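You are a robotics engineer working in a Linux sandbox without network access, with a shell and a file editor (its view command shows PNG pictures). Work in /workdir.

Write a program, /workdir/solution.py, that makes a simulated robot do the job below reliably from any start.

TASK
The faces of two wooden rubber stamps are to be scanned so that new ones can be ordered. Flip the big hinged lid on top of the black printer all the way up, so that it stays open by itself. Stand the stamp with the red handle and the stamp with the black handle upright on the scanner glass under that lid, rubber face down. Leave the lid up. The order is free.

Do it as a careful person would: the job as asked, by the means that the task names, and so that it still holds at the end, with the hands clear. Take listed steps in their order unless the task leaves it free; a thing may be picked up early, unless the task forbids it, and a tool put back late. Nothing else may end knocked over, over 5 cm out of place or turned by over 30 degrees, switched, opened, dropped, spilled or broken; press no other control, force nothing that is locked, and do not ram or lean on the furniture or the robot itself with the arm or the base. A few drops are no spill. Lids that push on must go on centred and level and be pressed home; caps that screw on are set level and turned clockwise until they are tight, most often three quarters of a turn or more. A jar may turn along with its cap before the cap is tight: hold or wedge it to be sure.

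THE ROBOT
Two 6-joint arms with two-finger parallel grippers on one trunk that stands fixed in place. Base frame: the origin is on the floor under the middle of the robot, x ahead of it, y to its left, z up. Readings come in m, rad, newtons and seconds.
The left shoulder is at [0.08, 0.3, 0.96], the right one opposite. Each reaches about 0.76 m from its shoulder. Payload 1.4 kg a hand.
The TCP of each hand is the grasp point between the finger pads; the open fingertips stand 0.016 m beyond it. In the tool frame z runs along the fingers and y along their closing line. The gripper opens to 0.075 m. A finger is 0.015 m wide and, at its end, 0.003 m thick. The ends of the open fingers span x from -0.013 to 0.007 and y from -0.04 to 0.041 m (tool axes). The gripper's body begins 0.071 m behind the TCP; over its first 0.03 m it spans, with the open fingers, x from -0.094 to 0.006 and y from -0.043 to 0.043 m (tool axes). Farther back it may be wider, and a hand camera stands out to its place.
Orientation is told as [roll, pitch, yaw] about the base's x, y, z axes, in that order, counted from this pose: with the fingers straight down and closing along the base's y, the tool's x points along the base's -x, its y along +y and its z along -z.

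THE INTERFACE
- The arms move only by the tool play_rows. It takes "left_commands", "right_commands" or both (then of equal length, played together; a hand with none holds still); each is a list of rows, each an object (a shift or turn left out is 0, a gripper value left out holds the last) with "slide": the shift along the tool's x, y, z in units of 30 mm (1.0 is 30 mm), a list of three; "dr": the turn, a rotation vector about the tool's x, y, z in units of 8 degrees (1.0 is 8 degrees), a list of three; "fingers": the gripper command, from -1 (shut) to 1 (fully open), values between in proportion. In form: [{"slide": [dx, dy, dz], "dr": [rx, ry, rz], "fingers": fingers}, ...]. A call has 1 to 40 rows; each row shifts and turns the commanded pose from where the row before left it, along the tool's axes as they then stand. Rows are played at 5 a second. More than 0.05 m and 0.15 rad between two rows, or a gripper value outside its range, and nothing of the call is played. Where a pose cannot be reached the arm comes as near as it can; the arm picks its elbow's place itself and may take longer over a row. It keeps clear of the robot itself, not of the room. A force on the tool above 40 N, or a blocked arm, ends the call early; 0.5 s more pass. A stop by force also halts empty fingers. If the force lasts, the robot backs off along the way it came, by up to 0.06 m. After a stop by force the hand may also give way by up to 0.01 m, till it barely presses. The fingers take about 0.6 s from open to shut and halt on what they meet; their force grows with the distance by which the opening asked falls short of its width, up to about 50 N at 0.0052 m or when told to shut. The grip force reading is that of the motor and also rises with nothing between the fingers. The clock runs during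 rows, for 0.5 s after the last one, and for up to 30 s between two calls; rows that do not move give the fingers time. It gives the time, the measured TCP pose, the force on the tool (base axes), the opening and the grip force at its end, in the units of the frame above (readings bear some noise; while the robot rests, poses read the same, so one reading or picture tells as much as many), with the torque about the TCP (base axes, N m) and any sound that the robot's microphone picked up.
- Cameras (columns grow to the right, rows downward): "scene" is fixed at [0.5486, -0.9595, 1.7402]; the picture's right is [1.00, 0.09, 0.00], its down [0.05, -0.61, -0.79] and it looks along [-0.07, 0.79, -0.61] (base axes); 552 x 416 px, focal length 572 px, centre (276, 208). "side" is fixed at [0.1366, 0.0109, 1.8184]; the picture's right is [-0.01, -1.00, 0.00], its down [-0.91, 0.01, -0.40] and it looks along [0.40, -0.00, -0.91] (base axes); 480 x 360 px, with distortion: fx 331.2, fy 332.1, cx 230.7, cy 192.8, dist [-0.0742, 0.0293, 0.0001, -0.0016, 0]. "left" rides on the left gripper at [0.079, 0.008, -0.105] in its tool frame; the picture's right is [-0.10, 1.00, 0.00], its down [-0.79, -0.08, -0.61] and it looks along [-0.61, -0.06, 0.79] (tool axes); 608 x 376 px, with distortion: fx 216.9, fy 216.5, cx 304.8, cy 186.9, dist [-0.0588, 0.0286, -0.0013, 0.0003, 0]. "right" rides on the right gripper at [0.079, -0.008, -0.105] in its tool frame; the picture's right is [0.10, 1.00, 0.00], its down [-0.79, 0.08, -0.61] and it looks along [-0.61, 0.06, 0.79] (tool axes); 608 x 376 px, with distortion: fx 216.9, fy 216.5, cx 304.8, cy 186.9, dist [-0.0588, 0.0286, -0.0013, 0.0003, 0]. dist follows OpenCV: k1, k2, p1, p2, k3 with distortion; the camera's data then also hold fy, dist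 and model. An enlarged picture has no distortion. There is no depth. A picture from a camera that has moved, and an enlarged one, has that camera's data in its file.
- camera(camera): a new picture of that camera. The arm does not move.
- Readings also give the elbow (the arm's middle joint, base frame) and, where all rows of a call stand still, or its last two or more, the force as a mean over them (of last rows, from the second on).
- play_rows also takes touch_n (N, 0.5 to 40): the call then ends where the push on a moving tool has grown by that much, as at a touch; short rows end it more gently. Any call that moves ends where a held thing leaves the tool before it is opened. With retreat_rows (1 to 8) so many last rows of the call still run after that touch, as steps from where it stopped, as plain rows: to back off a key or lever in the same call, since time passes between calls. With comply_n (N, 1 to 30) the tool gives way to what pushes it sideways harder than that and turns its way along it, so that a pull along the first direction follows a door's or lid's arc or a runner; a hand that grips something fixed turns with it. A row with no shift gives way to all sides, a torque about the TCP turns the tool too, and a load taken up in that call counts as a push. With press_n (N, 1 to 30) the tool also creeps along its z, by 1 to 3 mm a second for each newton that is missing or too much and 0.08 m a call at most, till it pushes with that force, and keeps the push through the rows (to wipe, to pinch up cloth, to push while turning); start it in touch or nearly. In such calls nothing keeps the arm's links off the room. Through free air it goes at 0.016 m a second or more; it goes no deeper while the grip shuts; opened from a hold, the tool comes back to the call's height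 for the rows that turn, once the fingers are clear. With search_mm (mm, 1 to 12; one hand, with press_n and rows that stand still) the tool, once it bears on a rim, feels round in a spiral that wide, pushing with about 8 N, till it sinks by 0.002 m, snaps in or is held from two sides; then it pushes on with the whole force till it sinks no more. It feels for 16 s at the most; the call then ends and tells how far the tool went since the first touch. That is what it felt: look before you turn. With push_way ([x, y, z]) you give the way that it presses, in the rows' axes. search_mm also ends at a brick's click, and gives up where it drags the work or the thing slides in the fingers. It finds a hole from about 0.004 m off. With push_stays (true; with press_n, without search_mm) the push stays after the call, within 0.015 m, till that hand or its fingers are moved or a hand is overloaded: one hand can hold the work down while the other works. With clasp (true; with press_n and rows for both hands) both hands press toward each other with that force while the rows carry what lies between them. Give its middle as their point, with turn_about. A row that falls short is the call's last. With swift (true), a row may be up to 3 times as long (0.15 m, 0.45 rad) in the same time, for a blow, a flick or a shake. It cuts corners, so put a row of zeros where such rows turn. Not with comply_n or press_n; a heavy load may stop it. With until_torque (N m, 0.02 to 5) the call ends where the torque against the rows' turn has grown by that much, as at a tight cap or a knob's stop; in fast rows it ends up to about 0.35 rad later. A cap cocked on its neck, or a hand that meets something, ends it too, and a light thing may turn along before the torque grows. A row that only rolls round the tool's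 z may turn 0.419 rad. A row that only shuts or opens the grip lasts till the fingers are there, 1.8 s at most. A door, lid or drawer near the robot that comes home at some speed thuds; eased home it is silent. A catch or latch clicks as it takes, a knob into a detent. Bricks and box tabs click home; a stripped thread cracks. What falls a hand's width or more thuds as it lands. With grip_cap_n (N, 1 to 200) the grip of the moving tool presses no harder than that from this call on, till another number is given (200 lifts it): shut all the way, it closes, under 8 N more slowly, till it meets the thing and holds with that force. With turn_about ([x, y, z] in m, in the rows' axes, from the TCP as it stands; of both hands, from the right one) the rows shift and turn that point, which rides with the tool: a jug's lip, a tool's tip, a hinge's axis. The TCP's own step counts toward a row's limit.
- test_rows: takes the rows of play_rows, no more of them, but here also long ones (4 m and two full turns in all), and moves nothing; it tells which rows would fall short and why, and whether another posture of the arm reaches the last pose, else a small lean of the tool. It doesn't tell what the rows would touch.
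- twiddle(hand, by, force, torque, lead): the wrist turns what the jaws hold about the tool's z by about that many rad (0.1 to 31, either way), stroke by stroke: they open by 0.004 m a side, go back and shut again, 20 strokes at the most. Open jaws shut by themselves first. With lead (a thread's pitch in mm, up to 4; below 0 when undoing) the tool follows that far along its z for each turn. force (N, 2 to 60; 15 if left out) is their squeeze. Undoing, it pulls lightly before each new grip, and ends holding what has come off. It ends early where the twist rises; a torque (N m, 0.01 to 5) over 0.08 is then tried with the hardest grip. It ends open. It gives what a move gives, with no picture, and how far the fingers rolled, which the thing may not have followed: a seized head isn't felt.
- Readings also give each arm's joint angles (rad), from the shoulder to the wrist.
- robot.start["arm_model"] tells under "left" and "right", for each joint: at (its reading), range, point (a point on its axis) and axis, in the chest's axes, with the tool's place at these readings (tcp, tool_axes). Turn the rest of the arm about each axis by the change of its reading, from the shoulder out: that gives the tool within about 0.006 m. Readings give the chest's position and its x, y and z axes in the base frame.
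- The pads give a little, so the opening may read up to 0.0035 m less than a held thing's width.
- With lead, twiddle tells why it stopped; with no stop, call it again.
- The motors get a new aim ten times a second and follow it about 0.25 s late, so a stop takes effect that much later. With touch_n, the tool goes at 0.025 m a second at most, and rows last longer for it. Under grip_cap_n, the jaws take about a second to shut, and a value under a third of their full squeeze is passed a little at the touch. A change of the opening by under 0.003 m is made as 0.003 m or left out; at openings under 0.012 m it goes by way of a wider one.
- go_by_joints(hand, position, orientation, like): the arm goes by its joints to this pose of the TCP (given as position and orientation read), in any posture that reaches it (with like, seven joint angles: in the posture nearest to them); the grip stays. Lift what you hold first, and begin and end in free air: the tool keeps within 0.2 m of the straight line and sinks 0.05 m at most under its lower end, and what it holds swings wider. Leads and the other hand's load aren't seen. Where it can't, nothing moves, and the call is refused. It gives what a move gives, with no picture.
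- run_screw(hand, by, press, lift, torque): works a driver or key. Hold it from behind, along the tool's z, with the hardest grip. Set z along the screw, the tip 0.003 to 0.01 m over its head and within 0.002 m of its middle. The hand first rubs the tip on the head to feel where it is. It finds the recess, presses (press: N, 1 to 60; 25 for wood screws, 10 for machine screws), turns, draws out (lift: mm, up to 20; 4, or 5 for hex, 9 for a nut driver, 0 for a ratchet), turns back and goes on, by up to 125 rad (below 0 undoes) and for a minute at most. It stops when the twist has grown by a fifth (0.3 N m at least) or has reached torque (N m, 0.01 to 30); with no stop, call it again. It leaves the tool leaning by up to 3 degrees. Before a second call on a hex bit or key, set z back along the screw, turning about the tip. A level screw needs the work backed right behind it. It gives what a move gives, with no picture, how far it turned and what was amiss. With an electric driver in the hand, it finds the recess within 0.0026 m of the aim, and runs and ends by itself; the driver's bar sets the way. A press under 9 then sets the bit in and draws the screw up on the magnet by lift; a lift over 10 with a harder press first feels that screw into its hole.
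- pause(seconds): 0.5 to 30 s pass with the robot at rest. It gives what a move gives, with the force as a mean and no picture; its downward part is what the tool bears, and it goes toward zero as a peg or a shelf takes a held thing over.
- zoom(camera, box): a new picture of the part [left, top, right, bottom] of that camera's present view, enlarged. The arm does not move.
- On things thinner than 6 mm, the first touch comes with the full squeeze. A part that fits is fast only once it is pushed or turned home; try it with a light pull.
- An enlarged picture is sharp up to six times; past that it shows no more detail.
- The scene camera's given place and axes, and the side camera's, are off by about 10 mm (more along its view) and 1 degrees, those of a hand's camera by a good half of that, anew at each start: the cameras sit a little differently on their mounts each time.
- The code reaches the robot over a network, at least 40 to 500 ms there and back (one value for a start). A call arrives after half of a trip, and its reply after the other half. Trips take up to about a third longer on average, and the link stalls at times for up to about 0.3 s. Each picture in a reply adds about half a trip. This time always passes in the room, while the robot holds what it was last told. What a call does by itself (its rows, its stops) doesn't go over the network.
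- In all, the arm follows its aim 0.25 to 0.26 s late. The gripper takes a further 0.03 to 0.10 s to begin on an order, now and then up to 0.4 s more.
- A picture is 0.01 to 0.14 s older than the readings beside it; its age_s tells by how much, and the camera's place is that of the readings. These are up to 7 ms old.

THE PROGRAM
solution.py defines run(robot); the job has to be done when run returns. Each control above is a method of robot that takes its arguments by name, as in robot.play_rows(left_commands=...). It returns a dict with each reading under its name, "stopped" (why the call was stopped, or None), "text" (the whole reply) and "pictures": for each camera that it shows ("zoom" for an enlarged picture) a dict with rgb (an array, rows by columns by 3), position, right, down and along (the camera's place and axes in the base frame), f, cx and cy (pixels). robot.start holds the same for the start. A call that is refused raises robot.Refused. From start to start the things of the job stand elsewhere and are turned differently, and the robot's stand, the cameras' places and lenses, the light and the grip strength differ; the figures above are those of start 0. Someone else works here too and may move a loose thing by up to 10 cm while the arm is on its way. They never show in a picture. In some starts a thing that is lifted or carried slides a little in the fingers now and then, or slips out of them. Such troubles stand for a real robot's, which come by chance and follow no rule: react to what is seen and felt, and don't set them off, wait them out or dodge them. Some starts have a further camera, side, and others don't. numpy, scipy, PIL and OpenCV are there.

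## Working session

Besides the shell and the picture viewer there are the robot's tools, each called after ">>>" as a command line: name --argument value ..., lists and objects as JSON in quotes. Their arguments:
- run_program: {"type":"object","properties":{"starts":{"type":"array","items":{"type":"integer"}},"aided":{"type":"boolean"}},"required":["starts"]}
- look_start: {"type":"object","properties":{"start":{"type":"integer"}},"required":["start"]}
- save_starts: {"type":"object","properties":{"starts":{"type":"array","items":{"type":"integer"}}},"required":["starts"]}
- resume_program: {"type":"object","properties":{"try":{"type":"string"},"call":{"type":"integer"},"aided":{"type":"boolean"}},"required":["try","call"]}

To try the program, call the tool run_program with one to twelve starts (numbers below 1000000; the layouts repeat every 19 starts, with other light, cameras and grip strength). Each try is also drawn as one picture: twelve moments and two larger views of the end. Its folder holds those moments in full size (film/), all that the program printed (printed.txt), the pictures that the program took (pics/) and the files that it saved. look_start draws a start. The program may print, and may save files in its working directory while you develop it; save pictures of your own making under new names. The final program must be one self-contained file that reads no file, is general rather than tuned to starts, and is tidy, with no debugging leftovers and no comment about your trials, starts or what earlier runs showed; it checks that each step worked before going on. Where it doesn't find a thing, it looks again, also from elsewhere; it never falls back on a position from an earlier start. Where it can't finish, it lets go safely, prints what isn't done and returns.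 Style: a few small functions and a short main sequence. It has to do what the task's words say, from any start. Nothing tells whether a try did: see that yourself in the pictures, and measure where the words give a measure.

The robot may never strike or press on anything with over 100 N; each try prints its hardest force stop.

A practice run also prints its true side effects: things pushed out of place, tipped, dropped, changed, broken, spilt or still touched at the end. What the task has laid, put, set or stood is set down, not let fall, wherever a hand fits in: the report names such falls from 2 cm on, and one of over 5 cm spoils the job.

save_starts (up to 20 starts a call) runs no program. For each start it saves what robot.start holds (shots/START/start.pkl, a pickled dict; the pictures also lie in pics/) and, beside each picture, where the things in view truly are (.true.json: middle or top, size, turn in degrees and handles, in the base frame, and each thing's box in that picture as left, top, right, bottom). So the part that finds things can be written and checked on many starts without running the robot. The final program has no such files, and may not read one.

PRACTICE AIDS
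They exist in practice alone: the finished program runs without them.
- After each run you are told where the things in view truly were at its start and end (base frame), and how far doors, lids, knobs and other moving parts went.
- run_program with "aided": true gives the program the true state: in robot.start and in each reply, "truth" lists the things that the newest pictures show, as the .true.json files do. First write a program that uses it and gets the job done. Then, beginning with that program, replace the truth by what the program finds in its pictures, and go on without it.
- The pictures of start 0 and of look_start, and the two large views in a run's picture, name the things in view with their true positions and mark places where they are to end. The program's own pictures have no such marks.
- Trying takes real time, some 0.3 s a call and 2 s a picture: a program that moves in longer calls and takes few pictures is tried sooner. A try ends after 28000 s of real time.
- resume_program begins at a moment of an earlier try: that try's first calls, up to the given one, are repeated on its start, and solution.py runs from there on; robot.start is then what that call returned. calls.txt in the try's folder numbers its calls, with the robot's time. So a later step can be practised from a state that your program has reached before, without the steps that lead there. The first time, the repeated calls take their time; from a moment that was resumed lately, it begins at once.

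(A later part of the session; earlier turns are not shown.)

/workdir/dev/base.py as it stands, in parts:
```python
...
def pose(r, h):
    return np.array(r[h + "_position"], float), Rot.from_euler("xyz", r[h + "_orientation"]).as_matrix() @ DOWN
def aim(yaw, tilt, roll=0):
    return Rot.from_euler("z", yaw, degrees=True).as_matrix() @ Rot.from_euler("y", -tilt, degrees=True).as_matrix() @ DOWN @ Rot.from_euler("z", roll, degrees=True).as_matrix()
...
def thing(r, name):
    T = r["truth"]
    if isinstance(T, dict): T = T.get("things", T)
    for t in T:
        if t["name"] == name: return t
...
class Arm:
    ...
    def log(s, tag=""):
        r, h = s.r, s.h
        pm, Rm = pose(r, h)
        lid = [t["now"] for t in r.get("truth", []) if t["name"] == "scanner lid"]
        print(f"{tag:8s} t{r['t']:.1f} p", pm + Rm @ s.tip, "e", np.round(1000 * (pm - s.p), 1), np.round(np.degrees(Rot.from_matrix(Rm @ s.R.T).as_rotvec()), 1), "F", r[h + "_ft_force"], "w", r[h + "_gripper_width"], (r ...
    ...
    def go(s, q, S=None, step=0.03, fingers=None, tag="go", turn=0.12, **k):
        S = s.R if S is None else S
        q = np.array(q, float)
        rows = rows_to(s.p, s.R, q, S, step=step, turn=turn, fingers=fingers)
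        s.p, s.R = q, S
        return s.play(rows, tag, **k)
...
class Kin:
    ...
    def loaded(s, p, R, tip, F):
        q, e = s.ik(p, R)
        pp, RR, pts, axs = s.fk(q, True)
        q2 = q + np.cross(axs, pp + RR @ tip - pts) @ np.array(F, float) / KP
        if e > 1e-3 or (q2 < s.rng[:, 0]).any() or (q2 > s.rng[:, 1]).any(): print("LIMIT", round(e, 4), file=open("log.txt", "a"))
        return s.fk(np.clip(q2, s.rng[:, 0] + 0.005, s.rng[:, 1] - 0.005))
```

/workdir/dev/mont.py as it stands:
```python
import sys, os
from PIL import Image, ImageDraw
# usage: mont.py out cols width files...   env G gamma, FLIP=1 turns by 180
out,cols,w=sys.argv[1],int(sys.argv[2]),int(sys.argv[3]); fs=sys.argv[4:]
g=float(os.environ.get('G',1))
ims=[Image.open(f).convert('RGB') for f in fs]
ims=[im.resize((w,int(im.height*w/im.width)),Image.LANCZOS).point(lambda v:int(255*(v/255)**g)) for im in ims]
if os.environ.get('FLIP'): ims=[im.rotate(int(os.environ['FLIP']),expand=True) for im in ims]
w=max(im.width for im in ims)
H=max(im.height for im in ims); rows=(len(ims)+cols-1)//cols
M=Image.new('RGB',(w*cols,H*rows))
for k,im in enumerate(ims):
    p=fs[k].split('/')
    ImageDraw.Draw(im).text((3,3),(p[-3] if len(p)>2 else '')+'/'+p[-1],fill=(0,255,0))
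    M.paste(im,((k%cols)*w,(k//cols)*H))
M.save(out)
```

>>> run_program --starts '[12,17,5,33]' --aided true

```text
start 12: the program ran to its end; ended at 67 s after 41 calls; force stops 1, the hardest at 40 N; side effects: none; picture: runs/016_start12/film.png
truly, at the start (base frame, m): scanner lid middle [0.614, -0.07, 0.855], turned to -0.0 degrees (shut 0.0, open 88.0); paid stamp middle [0.348, 0.164, 0.754], turned -153.0 degrees; scanner glass top [0.613, -0.07, 0.842], turned -90.0 degrees; true copy stamp middle [0.504, 0.362, 0.754], turned -147.0 degrees; printer power key middle [0.511, -0.254, 0.864], slid to -0.0 (shut 0.0, open 0.002); printer copy key middle [0.537, -0.254, 0.864], slid to -0.0 (shut 0.0, open 0.002); printer test page key middle [0.563, -0.254, 0.864], slid to -0.0 (shut 0.0, open 0.002); handwritten note middle [0.495, -0.404, 0.75], its own corners [[0.402, -0.452, 0.75], [0.576, -0.471, 0.75], [0.588, -0.356, 0.75], [0.414, -0.338, 0.75]], 100% lying open; printer head cleaning key middle [0.589, -0.254, 0.864], slid to -0.0 (shut 0.0, open 0.002); printer output flap middle [0.485, -0.102, 0.787], turned to 0.0 degrees (shut 0.0, open 88.0); paper slip middle [0.374, -0.095, 0.72], its own corners [[0.365, -0.145, 0.72], [0.424, -0.08, 0.72], [0.384, -0.044, 0.72], [0.325, -0.109, 0.72]], 100% lying open; power strip switch middle [0.617, -0.431, 0.783], turned to 12.0 degrees (shut -12.0, open 12.0); usb lead middle [0.494, -0.543, 0.768]; paper cassette middle [0.559, -0.102, 0.734], slid to 0.0 (shut 0.0, open 0.165); printer plug middle [0.661, -0.421, 0.784], turned 12.0 degrees; wad of copy paper middle [0.573, -0.102, 0.733], turned -90.0 degrees
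truly, at the end (base frame, m): scanner lid middle [0.738, -0.07, 0.987], turned to 88.0 degrees (shut 0.0, open 88.0); paid stamp middle [0.348, 0.164, 0.754], turned -153.0 degrees; scanner glass top [0.623, -0.07, 0.842], turned -90.0 degrees; true copy stamp middle [0.504, 0.362, 0.754], turned -147.0 degrees; printer power key middle [0.521, -0.254, 0.864], slid to -0.0 (shut 0.0, open 0.002); printer copy key middle [0.547, -0.254, 0.864], slid to -0.0 (shut 0.0, open 0.002); printer test page key middle [0.573, -0.254, 0.864], slid to -0.0 (shut 0.0, open 0.002); printer head cleaning key middle [0.599, -0.254, 0.864], slid to -0.0 (shut 0.0, open 0.002); printer output flap middle [0.495, -0.102, 0.787], turned to 0.0 degrees (shut 0.0, open 88.0); handwritten note middle [0.495, -0.404, 0.75], its own corners [[0.402, -0.452, 0.75], [0.576, -0.47, 0.75], [0.588, -0.356, 0.75], [0.414, -0.338, 0.75]], 100% lying open; power strip switch middle [0.617, -0.427, 0.783], turned to 12.0 degrees (shut -12.0, open 12.0); paper cassette middle [0.569, -0.102, 0.734], slid to 0.0 (shut 0.0, open 0.165); ink port flap middle [0.751, -0.252, 0.871], turned to -0.0 degrees (shut 0.0, open 100.0); paper slip middle [0.374, -0.095, 0.72], its own corners [[0.365, -0.145, 0.72], [0.424, -0.08, 0.72], [0.384, -0.044, 0.72], [0.325, -0.109, 0.72]], 100% lying open; printer middle [0.641, -0.102, 0.794], turned -90.0 degrees; wad of copy paper middle [0.583, -0.102, 0.733], turned -90.0 degrees
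truly, parts that move: scanner lid turns from 0 (shut) to 88 (open) degrees: -0 at the start, -0 to 88 on the way, 88 at the end; printer power key slides from 0 (shut) to 2 (open) mm: -0 at the start, -0 to -0 on the way, -0 at the end; printer copy key slides from 0 (shut) to 2 (open) mm: -0 at the start, -0 to -0 on the way, -0 at the end; printer test page key slides from 0 (shut) to 2 (open) mm: -0 at the start, -0 to -0 on the way, -0 at the end; printer head cleaning key slides from 0 (shut) to 2 (open) mm: -0 at the start, -0 to -0 on the way, -0 at the end; printer output flap turns from 0 (shut) to 88 (open) degrees: 0 at the start, 0 to 0 on the way, 0 at the end; power strip switch turns from -12 (shut) to 12 (open) degrees: 12 at the start, 12 to 12 on the way, 12 at the end; paper cassette slides from 0 (shut) to 165 (open) mm: 0 at the start, 0 to 0 on the way, 0 at the end
top 0.8738 face -7.7 at -20.4 ledge [ -0.2  -1.9 -23.2] seat [  0.8   1.  -20. ]
moved at 18.0 rise 123 sag 54 lid 29.9 polar [31.269  0.229] slid 9 
after tuck [33.016  0.215] 32.1
arc 4 F 4.8 angle 78.8 80.2 slid 9
end 8 86.5 88.0 [-1.4, 1.1, -0.1] slid 10 stopped in row 2 (right hand): the force on the tool passed

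start 17: the program ran to its end; ended at 58 s after 38 calls; force stops 0; side effects: none; picture: runs/016_start17/film.png
truly, at the start (base frame, m): scanner lid middle [0.714, -0.02, 0.855], turned to -0.0 degrees (shut 0.0, open 88.0); paid stamp middle [0.449, 0.249, 0.754], turned -60.0 degrees; scanner glass top [0.713, -0.02, 0.842], turned -90.0 degrees; true copy stamp middle [0.611, 0.412, 0.754], turned -62.0 degrees; printer power key middle [0.611, -0.204, 0.864], slid to -0.0 (shut 0.0, open 0.002); handwritten note middle [0.595, -0.354, 0.75], its own corners [[0.502, -0.402, 0.75], [0.676, -0.421, 0.75], [0.688, -0.306, 0.75], [0.514, -0.288, 0.75]], 100% lying open; printer copy key middle [0.637, -0.204, 0.864], slid to -0.0 (shut 0.0, open 0.002); printer test page key middle [0.663, -0.204, 0.864], slid to -0.0 (shut 0.0, open 0.002); usb lead middle [0.594, -0.493, 0.768]; printer head cleaning key middle [0.689, -0.204, 0.864], slid to -0.0 (shut 0.0, open 0.002); paper slip middle [0.474, -0.045, 0.72], its own corners [[0.465, -0.095, 0.72], [0.524, -0.03, 0.72], [0.484, 0.006, 0.72], [0.425, -0.059, 0.72]], 100% lying open; printer output flap middle [0.585, -0.052, 0.787], turned to 0.0 degrees (shut 0.0, open 88.0); calculator zero key middle [0.511, -0.587, 0.781], slid to -0.0 (shut 0.0, open 0.002); calculator point key middle [0.53, -0.59, 0.781], slid to -0.0 (shut 0.0, open 0.002); calculator double zero key middle [0.507, -0.607, 0.781], slid to -0.0 (shut 0.0, open 0.002); calculator all clear key middle [0.549, -0.594, 0.781], slid to -0.0 (shut 0.0, open 0.002)
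truly, at the end (base frame, m): scanner lid middle [0.832, -0.019, 0.987], turned to 88.0 degrees (shut 0.0, open 88.0); paid stamp middle [0.449, 0.249, 0.754], turned -60.0 degrees; scanner glass top [0.717, -0.023, 0.842], turned -88.0 degrees; true copy stamp middle [0.611, 0.412, 0.754], turned -62.0 degrees; printer power key middle [0.62, -0.21, 0.864], slid to -0.0 (shut 0.0, open 0.002); printer copy key middle [0.646, -0.209, 0.864], slid to -0.0 (shut 0.0, open 0.002); printer test page key middle [0.672, -0.208, 0.864], slid to -0.0 (shut 0.0, open 0.002); printer head cleaning key middle [0.698, -0.208, 0.864], slid to -0.0 (shut 0.0, open 0.002); handwritten note middle [0.595, -0.354, 0.75], its own corners [[0.502, -0.402, 0.75], [0.676, -0.42, 0.75], [0.688, -0.306, 0.75], [0.514, -0.288, 0.75]], 100% lying open; printer output flap middle [0.591, -0.059, 0.787], turned to 0.0 degrees (shut 0.0, open 88.0); paper slip middle [0.474, -0.045, 0.72], its own corners [[0.465, -0.095, 0.72], [0.524, -0.03, 0.72], [0.484, 0.006, 0.72], [0.425, -0.059, 0.72]], 100% lying open; power strip switch middle [0.717, -0.376, 0.783], turned to 12.0 degrees (shut -12.0, open 12.0); printer plug middle [0.761, -0.368, 0.784], turned 10.0 degrees; paper cassette middle [0.664, -0.057, 0.734], slid to 0.0 (shut 0.0, open 0.165); wad of copy paper middle [0.678, -0.056, 0.733], turned -88.0 degrees; power strip middle [0.761, -0.368, 0.765], turned 10.0 degrees
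truly, parts that move: scanner lid turns from 0 (shut) to 88 (open) degrees: -0 at the start, -0 to 88 on the way, 88 at the end; printer power key slides from 0 (shut) to 2 (open) mm: -0 at the start, -0 to -0 on the way, -0 at the end; printer copy key slides from 0 (shut) to 2 (open) mm: -0 at the start, -0 to -0 on the way, -0 at the end; printer test page key slides from 0 (shut) to 2 (open) mm: -0 at the start, -0 to -0 on the way, -0 at the end; printer head cleaning key slides from 0 (shut) to 2 (open) mm: -0 at the start, -0 to -0 on the way, -0 at the end; printer output flap turns from 0 (shut) to 88 (open) degrees: 0 at the start, 0 to 0 on the way, 0 at the end; calculator zero key slides from 0 (shut) to 2 (open) mm: -0 at the start, -0 to -0 on the way, -0 at the end; calculator point key slides from 0 (shut) to 2 (open) mm: -0 at the start, -0 to -0 on the way, -0 at the end
top 0.8755 face -5.2 at -15.3 ledge [  1.8   1.9 -22.7] seat [  2.8   1.4 -19.5]
moved at 15.0 rise 73 sag 0 lid 25.3 polar [18.288  0.225] slid 5 stopped in row 3 (right hand): the arm was blocked (hand on 
after tuck [25.786  0.209] 25.3
arc 5 F 6.7 angle 78.3 80.4 slid 5
end 6 86.1 88.0 [-3.7, -0.6, -0.6] slid 5 stopped in row 2 (right hand): the arm was blocked (hand on

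start 5: the program ran to its end; ended at 66 s after 42 calls; force stops 1, the hardest at 43 N; side effects: none; picture: runs/016_start5/film.png
truly, at the start (base frame, m): scanner lid middle [0.714, -0.07, 0.855], turned to -0.0 degrees (shut 0.0, open 88.0); paid stamp middle [0.593, 0.191, 0.754], turned 108.0 degrees; scanner glass top [0.713, -0.07, 0.842], turned -90.0 degrees; true copy stamp middle [0.501, 0.214, 0.754], turned -96.0 degrees; printer power key middle [0.611, -0.254, 0.864], slid to -0.0 (shut 0.0, open 0.002); printer copy key middle [0.637, -0.254, 0.864], slid to -0.0 (shut 0.0, open 0.002); handwritten note middle [0.595, -0.404, 0.75], its own corners [[0.502, -0.452, 0.75], [0.676, -0.471, 0.75], [0.688, -0.356, 0.75], [0.514, -0.338, 0.75]], 100% lying open; printer test page key middle [0.663, -0.254, 0.864], slid to -0.0 (shut 0.0, open 0.002); paper slip middle [0.474, -0.095, 0.72], its own corners [[0.465, -0.145, 0.72], [0.524, -0.08, 0.72], [0.484, -0.044, 0.72], [0.425, -0.109, 0.72]], 100% lying open; printer output flap middle [0.585, -0.102, 0.787], turned to 0.0 degrees (shut 0.0, open 88.0); printer head cleaning key middle [0.689, -0.254, 0.864], slid to -0.0 (shut 0.0, open 0.002); usb lead middle [0.594, -0.543, 0.768]; power strip switch middle [0.717, -0.431, 0.783], turned to 12.0 degrees (shut -12.0, open 12.0); paper cassette middle [0.659, -0.102, 0.734], slid to 0.0 (shut 0.0, open 0.165); calculator zero key middle [0.511, -0.637, 0.781], slid to -0.0 (shut 0.0, open 0.002); wad of copy paper middle [0.673, -0.102, 0.733], turned -90.0 degrees
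truly, at the end (base frame, m): scanner lid middle [0.836, -0.068, 0.987], turned to 88.0 degrees (shut 0.0, open 88.0); paid stamp middle [0.593, 0.191, 0.754], turned 108.0 degrees; scanner glass top [0.721, -0.069, 0.842], turned -90.0 degrees; true copy stamp middle [0.501, 0.214, 0.754], turned -96.0 degrees; printer power key middle [0.621, -0.254, 0.864], slid to -0.0 (shut 0.0, open 0.002); printer copy key middle [0.647, -0.254, 0.864], slid to -0.0 (shut 0.0, open 0.002); printer test page key middle [0.673, -0.254, 0.864], slid to -0.0 (shut 0.0, open 0.002); printer head cleaning key middle [0.699, -0.253, 0.864], slid to -0.0 (shut 0.0, open 0.002); printer output flap middle [0.594, -0.102, 0.787], turned to 0.0 degrees (shut 0.0, open 88.0); paper slip middle [0.474, -0.095, 0.72], its own corners [[0.465, -0.145, 0.72], [0.524, -0.08, 0.72], [0.484, -0.044, 0.72], [0.425, -0.109, 0.72]], 100% lying open; handwritten note middle [0.595, -0.404, 0.75], its own corners [[0.502, -0.452, 0.75], [0.676, -0.471, 0.75], [0.688, -0.356, 0.75], [0.514, -0.338, 0.75]], 100% lying open; paper cassette middle [0.668, -0.102, 0.734], slid to 0.0 (shut 0.0, open 0.165); wad of copy paper middle [0.682, -0.102, 0.733], turned -89.0 degrees; power strip switch middle [0.717, -0.425, 0.783], turned to 12.0 degrees (shut -12.0, open 12.0); usb lead middle [0.594, -0.543, 0.768]; printer middle [0.74, -0.101, 0.794], turned -90.0 degrees
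truly, parts that move: scanner lid turns from 0 (shut) to 88 (open) degrees: -0 at the start, -0 to 88 on the way, 88 at the end; printer power key slides from 0 (shut) to 2 (open) mm: -0 at the start, -0 to -0 on the way, -0 at the end; printer copy key slides from 0 (shut) to 2 (open) mm: -0 at the start, -0 to -0 on the way, -0 at the end; printer test page key slides from 0 (shut) to 2 (open) mm: -0 at the start, -0 to -0 on the way, -0 at the end; printer output flap turns from 0 (shut) to 88 (open) degrees: 0 at the start, 0 to 0 on the way, 0 at the end; printer head cleaning key slides from 0 (shut) to 2 (open) mm: -0 at the start, -0 to -0 on the way, -0 at the end; power strip switch turns from -12 (shut) to 12 (open) degrees: 12 at the start, 12 to 12 on the way, 12 at the end; paper cassette slides from 0 (shut) to 165 (open) mm: 0 at the start, 0 to 0 on the way, 0 at the end
top 0.8714 face -2.2 at -17.6 ledge [  2.7   1.1 -22.8] seat [  3.8   1.2 -19.4]
moved at 13.5 rise 35 sag 0 lid 12.4 polar [7.99  0.245] slid 7 stopped in row 3 (right hand): the arm was blocked (hand on 
after tuck [11.32   0.211] 12.6
arc 6 F 5.0 angle 78.6 79.6 slid 7
end 9 88.1 88.0 [-6.8, -0.1, -0.5] slid 10 stopped in row 2 (right hand): the force on the tool passed

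start 33: the program ran to its end; ended at 22 s after 12 calls; force stops 0; side effects: printer lid is still touched; printer lid was not taken as far as it goes; picture: runs/016_start33/film.png
truly, at the start (base frame, m): scanner lid middle [0.614, -0.02, 0.855], turned to -0.0 degrees (shut 0.0, open 88.0); paid stamp middle [0.391, 0.247, 0.754], turned 147.0 degrees; scanner glass top [0.613, -0.02, 0.842], turned -90.0 degrees; true copy stamp middle [0.472, 0.342, 0.754], turned -40.0 degrees; printer power key middle [0.511, -0.204, 0.864], slid to -0.0 (shut 0.0, open 0.002); printer copy key middle [0.537, -0.204, 0.864], slid to -0.0 (shut 0.0, open 0.002); handwritten note middle [0.495, -0.354, 0.75], its own corners [[0.402, -0.402, 0.75], [0.576, -0.421, 0.75], [0.588, -0.306, 0.75], [0.414, -0.288, 0.75]], 100% lying open; printer test page key middle [0.563, -0.204, 0.864], slid to -0.0 (shut 0.0, open 0.002); printer head cleaning key middle [0.589, -0.204, 0.864], slid to -0.0 (shut 0.0, open 0.002); usb lead middle [0.494, -0.493, 0.768]; power strip switch middle [0.617, -0.381, 0.783], turned to 12.0 degrees (shut -12.0, open 12.0); printer output flap middle [0.485, -0.052, 0.787], turned to 0.0 degrees (shut 0.0, open 88.0); printer plug middle [0.661, -0.371, 0.784], turned 12.0 degrees; power strip middle [0.661, -0.371, 0.765], turned 12.0 degrees; paper slip middle [0.374, -0.045, 0.72], its own corners [[0.365, -0.095, 0.72], [0.424, -0.03, 0.72], [0.384, 0.006, 0.72], [0.325, -0.059, 0.72]], 100% lying open; calculator zero key middle [0.411, -0.587, 0.781], slid to -0.0 (shut 0.0, open 0.002)
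truly, at the end (base frame, m): scanner lid middle [0.615, -0.02, 0.855], turned to -0.0 degrees (shut 0.0, open 88.0); paid stamp middle [0.391, 0.247, 0.754], turned 147.0 degrees; scanner glass top [0.614, -0.02, 0.842], turned -90.0 degrees; true copy stamp middle [0.472, 0.342, 0.754], turned -40.0 degrees; printer output flap middle [0.486, -0.052, 0.787], turned to 0.0 degrees (shut 0.0, open 88.0); printer power key middle [0.512, -0.204, 0.864], slid to -0.0 (shut 0.0, open 0.002); printer copy key middle [0.538, -0.204, 0.864], slid to -0.0 (shut 0.0, open 0.002); printer test page key middle [0.564, -0.204, 0.864], slid to -0.0 (shut 0.0, open 0.002); paper cassette middle [0.56, -0.052, 0.734], slid to 0.0 (shut 0.0, open 0.165); printer head cleaning key middle [0.59, -0.204, 0.864], slid to -0.0 (shut 0.0, open 0.002); wad of copy paper middle [0.574, -0.052, 0.733], turned -90.0 degrees; printer middle [0.632, -0.052, 0.794], turned -90.0 degrees; paper slip middle [0.374, -0.045, 0.72], its own corners [[0.365, -0.095, 0.72], [0.424, -0.03, 0.72], [0.384, 0.006, 0.72], [0.325, -0.059, 0.72]], 100% lying open; ink port flap middle [0.742, -0.202, 0.871], turned to -0.0 degrees (shut 0.0, open 100.0); document folder middle [0.67, 0.29, 0.726], turned 3.0 degrees; printer cord middle [0.68, -0.288, 0.763]
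truly, parts that move: scanner lid turns from 0 (shut) to 88 (open) degrees: -0 at the start, -0 to -0 on the way, -0 at the end; printer power key slides from 0 (shut) to 2 (open) mm: -0 at the start, -0 to -0 on the way, -0 at the end; printer copy key slides from 0 (shut) to 2 (open) mm: -0 at the start, -0 to -0 on the way, -0 at the end; printer test page key slides from 0 (shut) to 2 (open) mm: -0 at the start, -0 to -0 on the way, -0 at the end; printer head cleaning key slides from 0 (shut) to 2 (open) mm: -0 at the start, -0 to -0 on the way, -0 at the end; power strip switch turns from -12 (shut) to 12 (open) degrees: 12 at the start, 12 to 12 on the way, 12 at the end; printer output flap turns from 0 (shut) to 88 (open) degrees: 0 at the start, 0 to 0 on the way, 0 at the end; calculator zero key slides from 0 (shut) to 2 (open) mm: -0 at the start, -0 to -0 on the way, -0 at the end
top 0.8815 face -12.8 at -14.2 ledge [ -0.6  -0.5 -23.2] seat [  0.9  -2.3 -19.1]
moved at 6.0 rise 19 sag 48 lid -0.0 polar [4.049 0.252] slid 1
```

```bash
cd /workdir; sed -n '5,40p' runs/016_start33/log.txt | cut -c1-150; echo;  sed -n '6,12p;18,50p' runs/016_start12/log.txt | cut -c1-230; grep -h stopped runs/016_start17/log.txt | cut -c1-260; python3 - <<'EOF'
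import pickle
for s in (17,5):
    L=pickle.load(open(f'/workdir/runs/016_start{s}/log.pkl','rb'))
    for tag,h,p,R,r in L:
        if r['stopped']: print(s,tag,r['stopped'])
EOF
```

```text
go       t11.2 p [ 0.4623 -0.0536  0.8969] e [ 1.9 -0.4 -4.5] [-0.6  1.   0.3] F [4.2, 3.9, -0.5] w 0.0601  [-0.0]
go       t12.3 p [ 0.4669 -0.0517  0.8734] e [0.8 0.9 5.9] [ 0.5 -0.2  0.1] F [-1.3, -1.6, 3.0] w 0.0601  [-0.0]
in       t14.1 p [ 0.4782 -0.054   0.8672] e [-4.6 -1.  -0.2] [-0.1  0.3  0. ] F [-3.6, -1.1, 1.3] w 0.0601  [-0.0]
ledge    t16.3 p [ 0.4776 -0.0534  0.8583] e [-4.9  0.1 21.8] [-0.8 -2.1 -1.8] F [-8.5, 0.3, 9.9] w 0.0598  [-0.0]
seat     t18.9 p [ 0.4791 -0.0552  0.8624] e [-14.1  -0.3 -11.6] [-3.7  2.   0.1] F [-8.6, 0.9, 1.0] w 0.0601  [-0.0]
F3.0     t20.2 p [ 0.4803 -0.0561  0.8648] e [-20.9  -3.4 -38.8] [-5.8  6.2  1.2] F [-8.2, -0.1, -4.2] w 0.0605  [-0.0]
F4.5     t21.2 p [ 0.4805 -0.0551  0.8682] e [-23.7  -2.9 -47.7] [-6.5  7.9  1.9] F [-10.6, -0.4, -4.9] w 0.0605  [-0.0]
F6.0     t22.4 p [ 0.481  -0.0516  0.8813] e [-25.6   0.3 -47.9] [-6.8  8.5  2.5] F [-12.2, -0.5, -2.8] w 0.0605  [-0.0]

go       t13.4 p [ 0.467  -0.1016  0.8633] e [0.9 1.  3.5] [ 0.5 -0.2 -0.1] F [-1.3, 0.3, 2.3] w 0.0601  [-0.0]
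in       t15.5 p [ 0.4808 -0.1033  0.8601] e [-2.2 -0.6  0.3] [ 0.3  0.  -0.2] F [-3.6, -2.2, 1.1] w 0.0601  [-0.0]
in       t16.8 p [ 0.4827 -0.1035  0.8578] e [-4.1 -0.7 -1.9] [ 0.1  0.3 -0.1] F [-3.5, -1.8, 0.3] w 0.0601  [-0.0]
in       t18.0 p [ 0.4833 -0.1041  0.8534] e [-7.1 -1.  -6.3] [-0.3  1.1  0. ] F [-5.3, -2.7, -0.3] w 0.0601  [-0.0]
ledge    t20.5 p [ 0.4831 -0.1048  0.8506] e [-4.8 -1.1 21.8] [-1.1 -2.6 -2.5] F [-12.9, -0.1, 11.4] w 0.0598  [-0.0]
seat     t23.5 p [ 0.4841 -0.1019  0.8538] e [-14.7  -0.3 -15.7] [-3.6  2.5 -0.1] F [-10.7, 1.1, 0.1] w 0.0601  [-0.0]
F3.0     t25.2 p [ 0.4848 -0.1016  0.8566] e [-22.2  -2.3 -42.3] [-5.4  7.2  1.2] F [-6.5, 1.9, -5.9] w 0.0605  [0.0]
F12.0    t32.8 p [ 0.4874 -0.1026  0.8607] e [ -32.8   -2.7 -106.5] [-10.2  18.1   4. ] F [-12.4, -1.2, -12.8] w 0.0614  [0.1]
F13.5    t34.0 p [ 0.488  -0.1025  0.8614] e [ -34.4   -1.1 -120.5] [-11.5  20.3   4.6] F [-11.8, -1.4, -16.2] w 0.0614  [0.1]
F15.0    t35.3 p [ 0.4888 -0.1027  0.8629] e [ -35.6    0.4 -133.7] [-12.6  22.5   5.3] F [-13.4, -1.5, -17.7] w 0.0617  [0.1]
F16.5    t36.5 p [ 0.491  -0.1034  0.8636] e [ -35.1    1.8 -148.5] [-13.7  24.7   6.1] F [-13.2, -1.4, -18.3] w 0.0617  [0.2]
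F18.0    t37.8 p [ 0.5336 -0.101   0.977 ] e [ -5.7   2.7 -53.9] [-5.8  9.6  1. ] F [-2.0, -0.9, -3.5] w 0.0605  [29.9]
tuck     t39.7 p [ 0.5484 -0.0997  0.9757] e [-11.2   2.5 -17.1] [-1.1  2.9  0.4] F [-8.0, -2.1, -1.5] w 0.0601  [32.1]
a45F5    t41.7 p [ 0.578  -0.1016  1.0028] e [ -3.7   5.  -52.2] [-3.6  8.6  0.3] F [3.3, 5.6, -4.7] w 0.0605  [42.0]
a56F5    t43.2 p [ 0.6056 -0.104   1.0343] e [ -5.7   5.8 -40.8] [-2.2  7.   0.9] F [-6.8, -0.7, 0.2] w 0.0605  [54.2]
a67F5    t44.6 p [ 0.6458 -0.1057  1.0627] e [ -4.5   7.3 -12.7] [-0.6  2.6  0.8] F [-13.4, -3.1, 0.7] w 0.0601  [69.1]
a78F5    t46.3 p [ 0.6801 -0.1069  1.075 ] e [-7.2  7.2 12.6] [ 0.  -1.5  0.9] F [-8.1, -0.3, 2.0] w 0.0598  [80.2]
end      t48.4 p [ 0.6862 -0.1085  1.0604] e [-6.2  4.9 13. ] [ 0.5 -2.7  1. ] F [-5.1, -0.9, 2.4] w 0.0598  [81.3]
end      t49.6 p [ 0.69   -0.1086  1.0583] e [-5.9  5.1 11.4] [ 0.1 -1.8  0.8] F [-7.3, -0.5, 2.1] w 0.0598  [82.2]
end      t50.9 p [ 0.6931 -0.1084  1.0594] e [-6.9  5.3 12.5] [ 0.2 -1.9  0.7] F [-9.8, -1.9, 0.7] w 0.0598  [83.3]
end      t52.2 p [ 0.6988 -0.1086  1.0602] e [-5.3  5.3 13.3] [ 0.2 -2.1  0.5] F [-13.8, -2.2, 1.1] w 0.0598  [85.0]
end      t53.4 p [ 0.7028 -0.1084  1.061 ] e [-5.3  5.5 14.2] [ 0.3 -2.1  0.5] F [-11.2, -2.1, 1.7] w 0.0598  [86.3]
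end      t54.7 p [ 0.7061 -0.1086  1.0616] e [-5.9  5.4 14.9] [ 0.3 -2.1  0.5] F [-10.1, -2.3, 1.6] w 0.0598  [87.4]
end      t56.0 p [ 0.7085 -0.1084  1.0617] e [-7.5  5.6 14.9] [ 0.3 -2.2  0.5] F [-14.4, -3.0, 1.3] w 0.0598  [88.0]
end      t57.2 p [ 0.7096 -0.1082  1.0608] e [-10.3   5.9  14.2] [ 0.1 -2.   0.5] F [-30.1, -6.8, 1.2] w 0.0598  [88.0]
end      t58.6 p [ 0.7087 -0.1078  1.0631] e [-15.5   6.5  16.5] [ 0.4 -2.3 -0.1] F [-1.4, 1.1, -0.1] w 0.0598 stopped in row 2 (right hand): the force on the tool passed its limit  [88.0]
go       t60.8 p [ 0.6542 -0.1091  1.0521] e [  6.4  -1.4 -10.4] [-0.4  1.6  0.7] F [9.2, 3.1, -2.3] w 0.0601  [88.0]
go       t65.0 p [ 0.4686 -0.2229  0.9927] e [ 3.6 -3.  -1.6] [-0.5  0.3  0.6] F [4.8, 3.1, 1.0] w 0.0601  [88.0]
F15.0    t33.4 p [ 0.6221 -0.1431  0.9288] e [ -11.5    3.7 -122.8] [-7.8 20.4  0.8] F [-0.2, -1.1, 2.8] w 0.0599 stopped in row 3 (right hand): the arm was blocked (hand on something  [25.3]
end      t52.0 p [ 0.8095 -0.1457  1.071 ] e [-8.9 10.3 27.1] [ 0.2 -3.5  0.6] F [-3.7, -0.6, -0.6] w 0.0599 stopped in row 2 (right hand): the arm was blocked (hand on something  [88.0]
17 F15.0 stopped in row 3 (right hand): the arm was blocked (hand on something outside); the commanded pose is now the measured one
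17 end stopped in row 2 (right hand): the arm was blocked (hand on something outside); the commanded pose is now the measured one
5 F13.5 stopped in row 3 (right hand): the arm was blocked (hand on something outside); the commanded pose is now the measured one
5 end stopped in row 2 (right hand): the force on the tool passed its limit at 43 N (the readings are from after the stop); the commanded pose is now the measured one
```

```bash
cd /workdir; cat > dev/hook.py <<'EOF'
VARIANTS = [(0, 65, -90), (0, 70, -90), (0, 76, -90), (18, 70, -90), (-18, 70, -90), (0, 70, -82), (0, 70, -98), (0, 58, -90)]
def run(robot):
    r = robot.start
    h = np.array(thing(r, "scanner lid")["handles"][0])
    A = Arm(robot, "right"); K = Kin(r, "right")
    w = 0.06
    A.tip = tip = np.array([-0.003, w / 2, 0.016])
    y = h[1] + np.interp(h[0], [0.49, 0.59], [-0.03, -0.12])
    def at(): p, R = pose(A.r, "right"); return p + R @ tip
    def lid(): return thing(A.r, "scanner lid")["now"]
    def to(t, F=(0, 0, 0), **k): A.go(*K.loaded(np.array(t) - S @ tip, S, tip, F), **k)
    A.go([0.42, -0.2, 0.96], aim(0, 50, -45), fingers=2 * w / 0.075 - 1)
    x0 = h[0] - 0.02
    for v in VARIANTS:
        S = aim(*v)
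        to([h[0] + 0.03, y, 0.91])
        to([h[0] + 0.03, y, 0.84], step=0.006, tag="top")
        top = at()[2]
        to([h[0] + 0.03, y, top + 0.025], step=0.015)
        to([h[0] - 0.035, y, top + 0.02], step=0.015)
        to([h[0] - 0.03, y, top - 0.014], step=0.015)
        for k in range(12):
            t = np.array([x0 + 0.004 * k, y, top - 0.014])
            to(t, step=0.003, tag="in")
            if t[0] - at()[0] > 0.0045: break
        face, zf = at()[0], at()[2]
        x0 = face - 0.008
        to([face + 0.002, y, top - 0.045], step=0.004, tag="ledge")
        ledge = at()
        t = at(); t[1] = y
        to(t, (9, 0, -1), step=0.004, tag="seat")
        seat = at()
        robot.zoom(camera="right", box=[324, 140, 394, 184])
        res = "held"
        for fx, up in [(9, 3), (9, 6), (9, 9), (7, 9), (5, 9), (3, 9), (1, 9), (-1, 9)]:
            t = at(); t[1] = y
            to(t, (fx, 0, up), step=0.008, tag=f"F{fx},{up}")
            if at()[2] > seat[2] + 0.012 or A.r["stopped"]:
                res = f"slipped at {fx},{up}"; break
        print(v, f"top {top:.4f} face {1000*(face-h[0]):.1f} at {1000*(zf-top):.1f} ledge", np.round(1000 * (ledge - [face, y, top]), 1), "seat", np.round(1000 * (seat - [face, y, top]), 1), res, lid())
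        if lid() > 1: return
        to(at() + [-0.002, 0, 0], step=0.012)
        to(at() + [-0.025, 0, 0], step=0.012)
        to([h[0] - 0.035, y, 0.92], step=0.02)
EOF
cat dev/base.py dev/hook.py > solution.py
```

```text
(no output)
```

>>> run_program --starts '[33]' --aided true

```text
start 33: the program ran to its end; ended at 226 s after 170 calls; force stops 0; side effects: printer lid was not taken as far as it goes; picture: runs/017_start33/film.png
truly, at the start (base frame, m): scanner lid middle [0.614, -0.02, 0.855], turned to -0.0 degrees (shut 0.0, open 88.0); paid stamp middle [0.391, 0.247, 0.754], turned 147.0 degrees; scanner glass top [0.613, -0.02, 0.842], turned -90.0 degrees; true copy stamp middle [0.472, 0.342, 0.754], turned -40.0 degrees; printer power key middle [0.511, -0.204, 0.864], slid to -0.0 (shut 0.0, open 0.002); printer copy key middle [0.537, -0.204, 0.864], slid to -0.0 (shut 0.0, open 0.002); handwritten note middle [0.495, -0.354, 0.75], its own corners [[0.402, -0.402, 0.75], [0.576, -0.421, 0.75], [0.588, -0.306, 0.75], [0.414, -0.288, 0.75]], 100% lying open; printer test page key middle [0.563, -0.204, 0.864], slid to -0.0 (shut 0.0, open 0.002); printer head cleaning key middle [0.589, -0.204, 0.864], slid to -0.0 (shut 0.0, open 0.002); usb lead middle [0.494, -0.493, 0.768]; power strip switch middle [0.617, -0.381, 0.783], turned to 12.0 degrees (shut -12.0, open 12.0); printer output flap middle [0.485, -0.052, 0.787], turned to 0.0 degrees (shut 0.0, open 88.0); printer plug middle [0.661, -0.371, 0.784], turned 12.0 degrees; power strip middle [0.661, -0.371, 0.765], turned 12.0 degrees; paper slip middle [0.374, -0.045, 0.72], its own corners [[0.365, -0.095, 0.72], [0.424, -0.03, 0.72], [0.384, 0.006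, 0.72], [0.325, -0.059, 0.72]], 100% lying open; calculator zero key middle [0.411, -0.587, 0.781], slid to -0.0 (shut 0.0, open 0.002)
truly, at the end (base frame, m): scanner lid middle [0.621, -0.019, 0.855], turned to -0.0 degrees (shut 0.0, open 88.0); paid stamp middle [0.391, 0.247, 0.754], turned 147.0 degrees; scanner glass top [0.62, -0.019, 0.842], turned -90.0 degrees; true copy stamp middle [0.472, 0.342, 0.754], turned -40.0 degrees; printer output flap middle [0.492, -0.05, 0.787], turned to 0.0 degrees (shut 0.0, open 88.0); printer power key middle [0.516, -0.202, 0.864], slid to -0.0 (shut 0.0, open 0.002); printer copy key middle [0.542, -0.203, 0.864], slid to -0.0 (shut 0.0, open 0.002); printer test page key middle [0.568, -0.203, 0.864], slid to -0.0 (shut 0.0, open 0.002); printer head cleaning key middle [0.594, -0.203, 0.864], slid to -0.0 (shut 0.0, open 0.002); paper cassette middle [0.566, -0.051, 0.734], slid to 0.0 (shut 0.0, open 0.165); wad of copy paper middle [0.579, -0.051, 0.733], turned -90.0 degrees; paper slip middle [0.374, -0.045, 0.72], its own corners [[0.365, -0.095, 0.72], [0.424, -0.03, 0.72], [0.384, 0.006, 0.72], [0.325, -0.059, 0.72]], 100% lying open; printer middle [0.637, -0.051, 0.794], turned -90.0 degrees; ink port flap middle [0.746, -0.202, 0.871], turned to -0.0 degrees (shut 0.0, open 100.0); document folder middle [0.67, 0.29, 0.726], turned 3.0 degrees; handwritten note middle [0.495, -0.354, 0.75], its own corners [[0.402, -0.402, 0.75], [0.576, -0.421, 0.75], [0.588, -0.306, 0.75], [0.414, -0.288, 0.75]], 100% lying open
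truly, parts that move: scanner lid turns from 0 (shut) to 88 (open) degrees: -0 at the start, -0 to 0.1 on the way, -0 at the end; printer power key slides from 0 (shut) to 2 (open) mm: -0 at the start, -0 to -0 on the way, -0 at the end; printer copy key slides from 0 (shut) to 2 (open) mm: -0 at the start, -0 to -0 on the way, -0 at the end; printer test page key slides from 0 (shut) to 2 (open) mm: -0 at the start, -0 to -0 on the way, -0 at the end; printer head cleaning key slides from 0 (shut) to 2 (open) mm: -0 at the start, -0 to -0 on the way, -0 at the end; power strip switch turns from -12 (shut) to 12 (open) degrees: 12 at the start, 12 to 12 on the way, 12 at the end; printer output flap turns from 0 (shut) to 88 (open) degrees: 0 at the start, 0 to 0 on the way, 0 at the end; calculator zero key slides from 0 (shut) to 2 (open) mm: -0 at the start, -0 to -0 on the way, -0 at the end
(0, 65, -90) top 0.8820 face -12.9 at -14.0 ledge [ -0.9   0.3 -23.7] seat [  1.1  -2.2 -19.9] held 0.1
(0, 70, -90) top 0.8829 face -14.0 at -15.1 ledge [ -1.8  -0.3 -45.3] seat [ -0.5  -0.4 -44.5] slipped at 9,6 -0.0
(0, 76, -90) top 0.8887 face -15.7 at -12.2 ledge [ -1.5   0.4 -28.2] seat [  0.2  -0.9 -25.3] slipped at 3,9 0.0
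(18, 70, -90) top 0.8893 face -16.7 at -16.8 ledge [ -1.8   0.6 -46.6] seat [ -0.1  -2.9 -47.2] slipped at 9,6 -0.0
(-18, 70, -90) top 0.8811 face -10.3 at -16.4 ledge [  2.5   0.3 -27.6] seat [  4.8  -1.3 -25. ] held 0.1
(0, 70, -82) top 0.8841 face -8.6 at -17.3 ledge [  1.5  -1.8 -23.9] seat [  3.6  -3.8 -20.4] held 0.1
(0, 70, -98) top 0.8870 face -9.8 at -15.9 ledge [ -1.5  -0.9 -46. ] seat [ -0.3  -1.8 -46.2] slipped at 9,6 -0.0
(0, 58, -90) top 0.8810 face -4.1 at -18.2 ledge [ -0.2  -0.8 -23.8] seat [  1.7  -3.3 -19.7] held 0.1
```

```bash
cd /workdir; G=0.45 FLIP=-90 python3 dev/mont.py /tmp/m.png 4 600 runs/017_start33/pics/*zoom.png; grep -n -E "^(in|ledge|seat)" runs/017_start33/log.txt | cut -c1-125 | head -34
```

```text
7:in       t13.6 p [ 0.4683 -0.0548  0.8695] e [-2.8 -1.9  1.6] [-0.1 -0.1 -0.1] F [-3.1, -1.8, 1.9] w 0.0601  [-0.0]
8:in       t14.6 p [ 0.4726 -0.0543  0.8696] e [-2.6 -1.5  1.6] [ 0.1 -0.2 -0.2] F [-2.6, -2.0, 1.6] w 0.0601  [-0.0]
9:in       t15.6 p [ 0.4764 -0.0547  0.8706] e [-2.8 -1.9  2.6] [ 0.2 -0.3 -0.2] F [-3.2, -2.4, 0.2] w 0.0601  [-0.0]
10:in       t16.6 p [ 0.4781 -0.0536  0.868 ] e [-4.9 -0.8 -0. ] [ 0.1 -0.   0.1] F [-5.2, -2.8, 0.5] w 0.0601  [-0.0]
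11:ledge    t18.7 p [ 0.4773 -0.0526  0.8583] e [-4.3  0.7 21.3] [-0.6 -2.3 -1.7] F [-8.2, -0.7, 9.5] w 0.0598  [-0.0]
12:seat     t21.5 p [ 0.4793 -0.0551  0.8621] e [-15.6  -0.3 -14.7] [-3.7  2.4  0.3] F [-8.5, 1.5, 0.0] w 0.0603  [-0.0]
29:in       t42.9 p [ 0.4665 -0.0539  0.8709] e [-3.6 -1.1  2. ] [ 0.1 -0.1 -0.1] F [-2.9, -2.0, 2.1] w 0.0601  [-0.0]
30:in       t43.9 p [ 0.4704 -0.0541  0.8709] e [-3.7 -1.3  2. ] [ 0.1 -0.1 -0.1] F [-3.4, -2.9, -0.6] w 0.0601  [-0.0]
31:in       t44.9 p [ 0.4755 -0.0541  0.8704] e [-2.6 -1.3  1.4] [ 0.2 -0.1 -0.1] F [-2.7, -1.6, 1.9] w 0.0601  [-0.0]
32:in       t45.9 p [ 0.477  -0.0532  0.8678] e [-5.  -0.3 -1.1] [-0.   0.1  0.1] F [-4.8, -2.5, 0.9] w 0.0601  [-0.0]
33:ledge    t48.0 p [ 0.4752 -0.0532  0.8377] e [-3.4  0.1 -0.2] [-0.6  0.6  0. ] F [-2.3, 0.2, 2.8] w 0.0601  [-0.0]
34:seat     t49.6 p [ 0.4765 -0.0533  0.8384] e [-13.6   0.8 -15.2] [-3.2  3.3  1.1] F [-7.6, 0.0, 1.3] w 0.0603  [-0.0]
45:in       t66.1 p [ 0.466  -0.0543  0.8752] e [-3.1 -1.5  0.4] [ 0.3 -0.2 -0.2] F [-3.2, -1.6, 1.7] w 0.0601  [-0.0]
46:in       t67.1 p [ 0.4703 -0.0541  0.8756] e [-2.9 -1.4  0.8] [ 0.4 -0.3 -0.3] F [-3.0, -1.7, 2.6] w 0.0601  [-0.0]
47:in       t68.1 p [ 0.4745 -0.0529  0.8768] e [-2.8 -0.4  2. ] [ 0.7 -0.6 -0.3] F [-1.5, 1.0, -0.8] w 0.0601  [-0.0]
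48:in       t69.1 p [ 0.4753 -0.0531  0.8765] e [-5.9 -0.2  1.7] [ 0.1 -0.4 -0.3] F [-6.3, -3.9, 3.1] w 0.0601  [-0.0]
49:ledge    t71.2 p [ 0.4738 -0.0525  0.8605] e [-5.   0.1 16.4] [ 1.  -2.3 -1.7] F [-6.9, -1.5, 7.6] w 0.0596  [-0.0]
50:seat     t73.4 p [ 0.4755 -0.0538  0.8634] e [-11.8   0.9  -8.8] [-2.5  1.1 -0.5] F [-6.8, 0.1, 0.0] w 0.0601  [-0.0]
65:in       t93.4 p [ 0.464  -0.0545  0.874 ] e [-3.4 -1.8 -1.4] [ 0.4 -0.1 -0.2] F [-2.7, -2.3, 1.2] w 0.0601  [-0.0]
66:in       t94.4 p [ 0.4688 -0.0539  0.8751] e [-2.7 -1.4 -0.3] [ 0.6 -0.3 -0.2] F [-2.5, -1.2, 3.9] w 0.0601  [-0.0]
67:in       t95.4 p [ 0.4725 -0.0539  0.8755] e [-3.1 -1.4  0.1] [ 0.7 -0.4 -0.2] F [-2.9, -2.6, 2.1] w 0.0601  [-0.0]
68:in       t96.4 p [ 0.4743 -0.0532  0.8725] e [-4.8 -0.5 -2.8] [0.2 0.3 0.2] F [-5.2, -1.5, 1.7] w 0.0601  [-0.0]
69:ledge    t98.5 p [ 0.4725 -0.0523  0.8427] e [-3.5  0.5 -1.6] [0.1 0.4 0.2] F [-1.7, 0.5, 1.6] w 0.0601  [-0.0]
70:seat     t100.5 p [ 0.4742 -0.0558  0.8421] e [-14.2   4.9 -22.5] [-2.   4.2  2.2] F [-5.6, 2.1, 0.5] w 0.0603  [-0.0]
81:in       t118.2 p [ 0.4637 -0.054   0.8666] e [-2.7 -1.1 -0.4] [ 0.1  0.  -0. ] F [-3.0, -4.7, 1.0] w 0.0601  [-0.0]
82:in       t119.2 p [ 0.4675 -0.0538  0.8676] e [-2.9 -0.9  0.6] [ 0.1 -0.1 -0.1] F [-4.3, -4.5, 1.4] w 0.0601  [-0.0]
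83:in       t120.2 p [ 0.4705 -0.055   0.8678] e [-3.9 -2.   0.8] [-0.1 -0.  -0.2] F [-2.7, -3.1, 1.6] w 0.0601  [-0.0]
84:in       t121.2 p [ 0.4752 -0.0549  0.8674] e [-3.2 -1.9  0.4] [-0.1 -0.1 -0.1] F [-3.6, -3.8, 2.2] w 0.0601  [-0.0]
85:in       t122.1 p [ 0.4786 -0.0546  0.8671] e [-3.8 -1.6  0.1] [-0.1 -0.1 -0.1] F [-2.8, -3.6, 1.5] w 0.0601  [-0.0]
86:in       t123.1 p [ 0.4807 -0.0562  0.8647] e [-5.5 -3.  -2.3] [-0.5  0.3 -0.1] F [-6.0, -4.7, 1.2] w 0.0601  [-0.0]
87:ledge    t125.3 p [ 0.4832 -0.0526  0.8535] e [-0.9  0.3 17.2] [ 0.3 -2.3 -1.3] F [-2.9, -2.8, 6.3] w 0.0596  [-0.0]
88:seat     t127.5 p [ 0.4855 -0.0542  0.856 ] e [-15.3  -2.8  -6.9] [-4.1  1.1 -0.8] F [-6.9, -0.4, 0.9] w 0.0601  [0.0]
105:in       t148.8 p [ 0.47   -0.0545  0.8692] e [-2.9 -1.8 -1. ] [ 0.5 -0.3 -0.2] F [-2.3, -2.7, 1.8] w 0.0601  [-0.0]
106:in       t149.8 p [ 0.4749 -0.0541  0.8718] e [-2.2 -1.6  1.5] [ 0.8 -0.6 -0.2] F [-3.2, -3.1, 2.0] w 0.0601  [-0.0]
```

View /tmp/m.png

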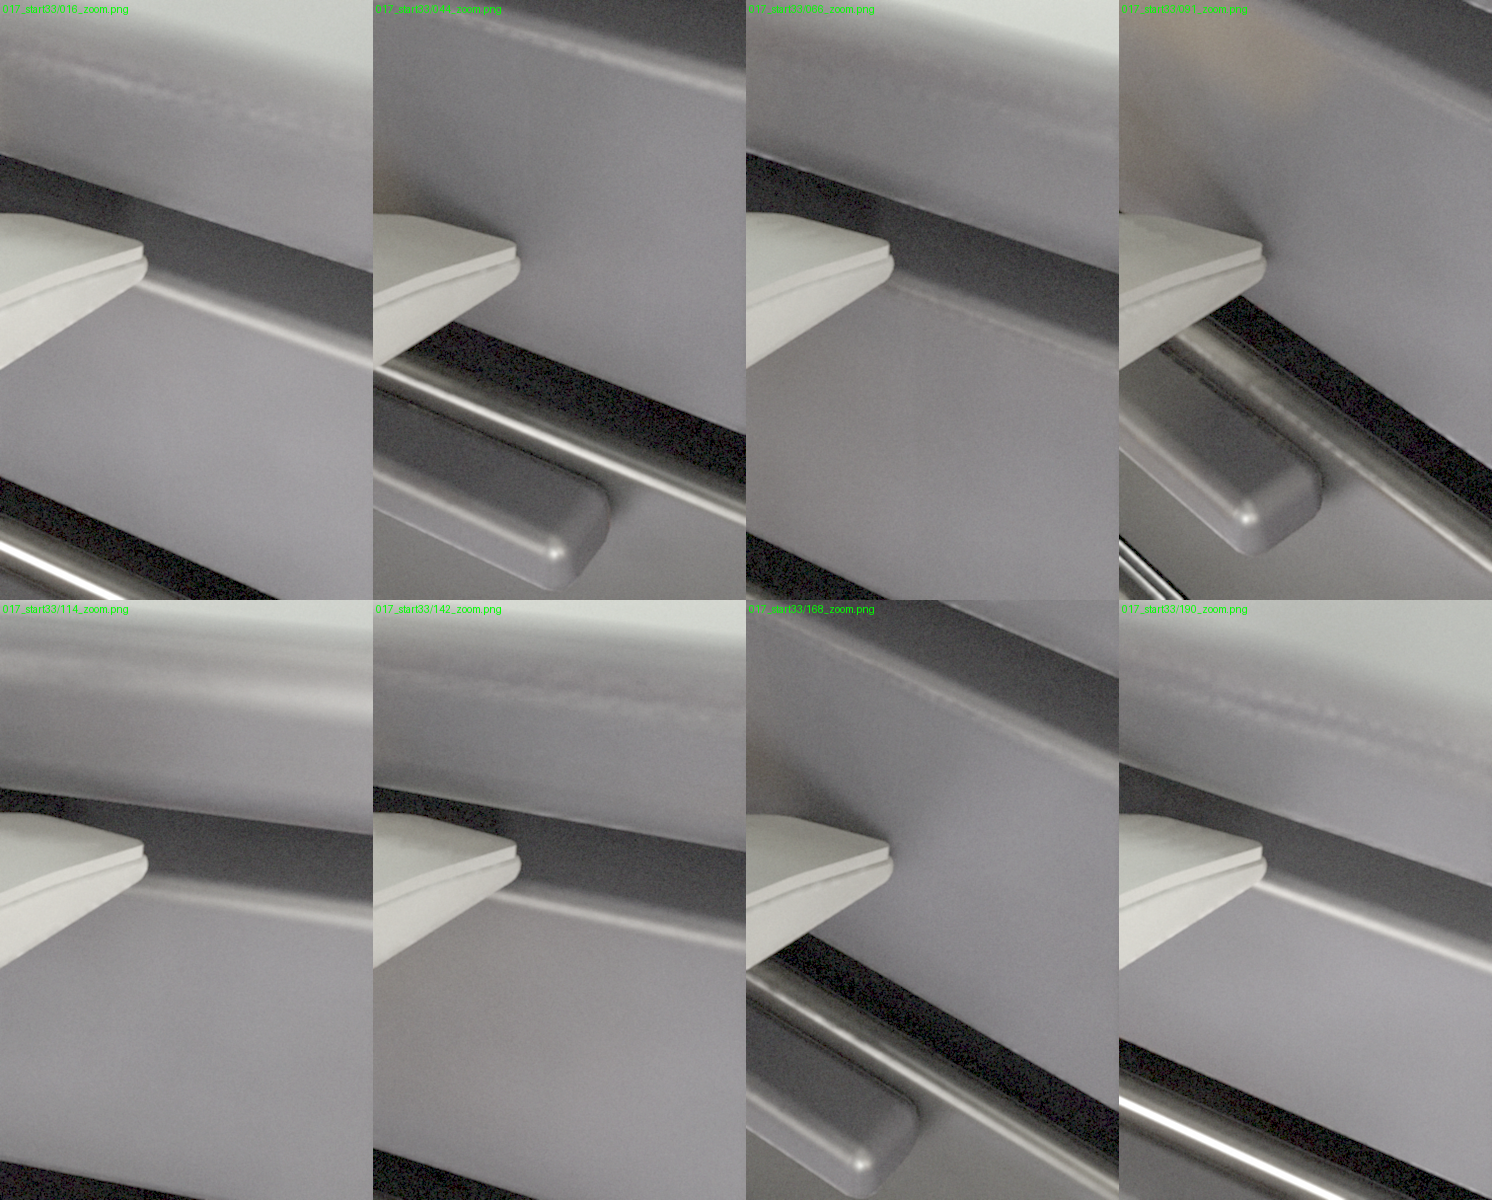

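```bash
cd /workdir; sed -i 's/^VARIANTS = .*/VARIANTS = [(-12, 65, -90), (-22, 65, -90), (-32, 65, -90), (-12, 65, -82), (-22, 65, -82), (-22, 58, -90), (-22, 72, -90), (0, 65, -80), (-22, 65, -98)]/; s/to(\[face + 0.002, y, top - 0.045\], step=0.004, tag="ledge")/to([face + 0.005, y, top - 0.055], step=0.004, tag="ledge")/; s/\[(9, 3), (9, 6), (9, 9), (7, 9), (5, 9), (3, 9), (1, 9), (-1, 9)\]/[(7, 3), (6, 6), (5, 9), (1, 9), (-2, 9)]/; s/to(t, (9, 0, -1), step=0.004, tag="seat")/to(t, (8, 0, -2), step=0.004, tag="seat")/; /robot.zoom/d' dev/hook.py; cat dev/base.py dev/hook.py > solution.py
```

```text
(no output)
```

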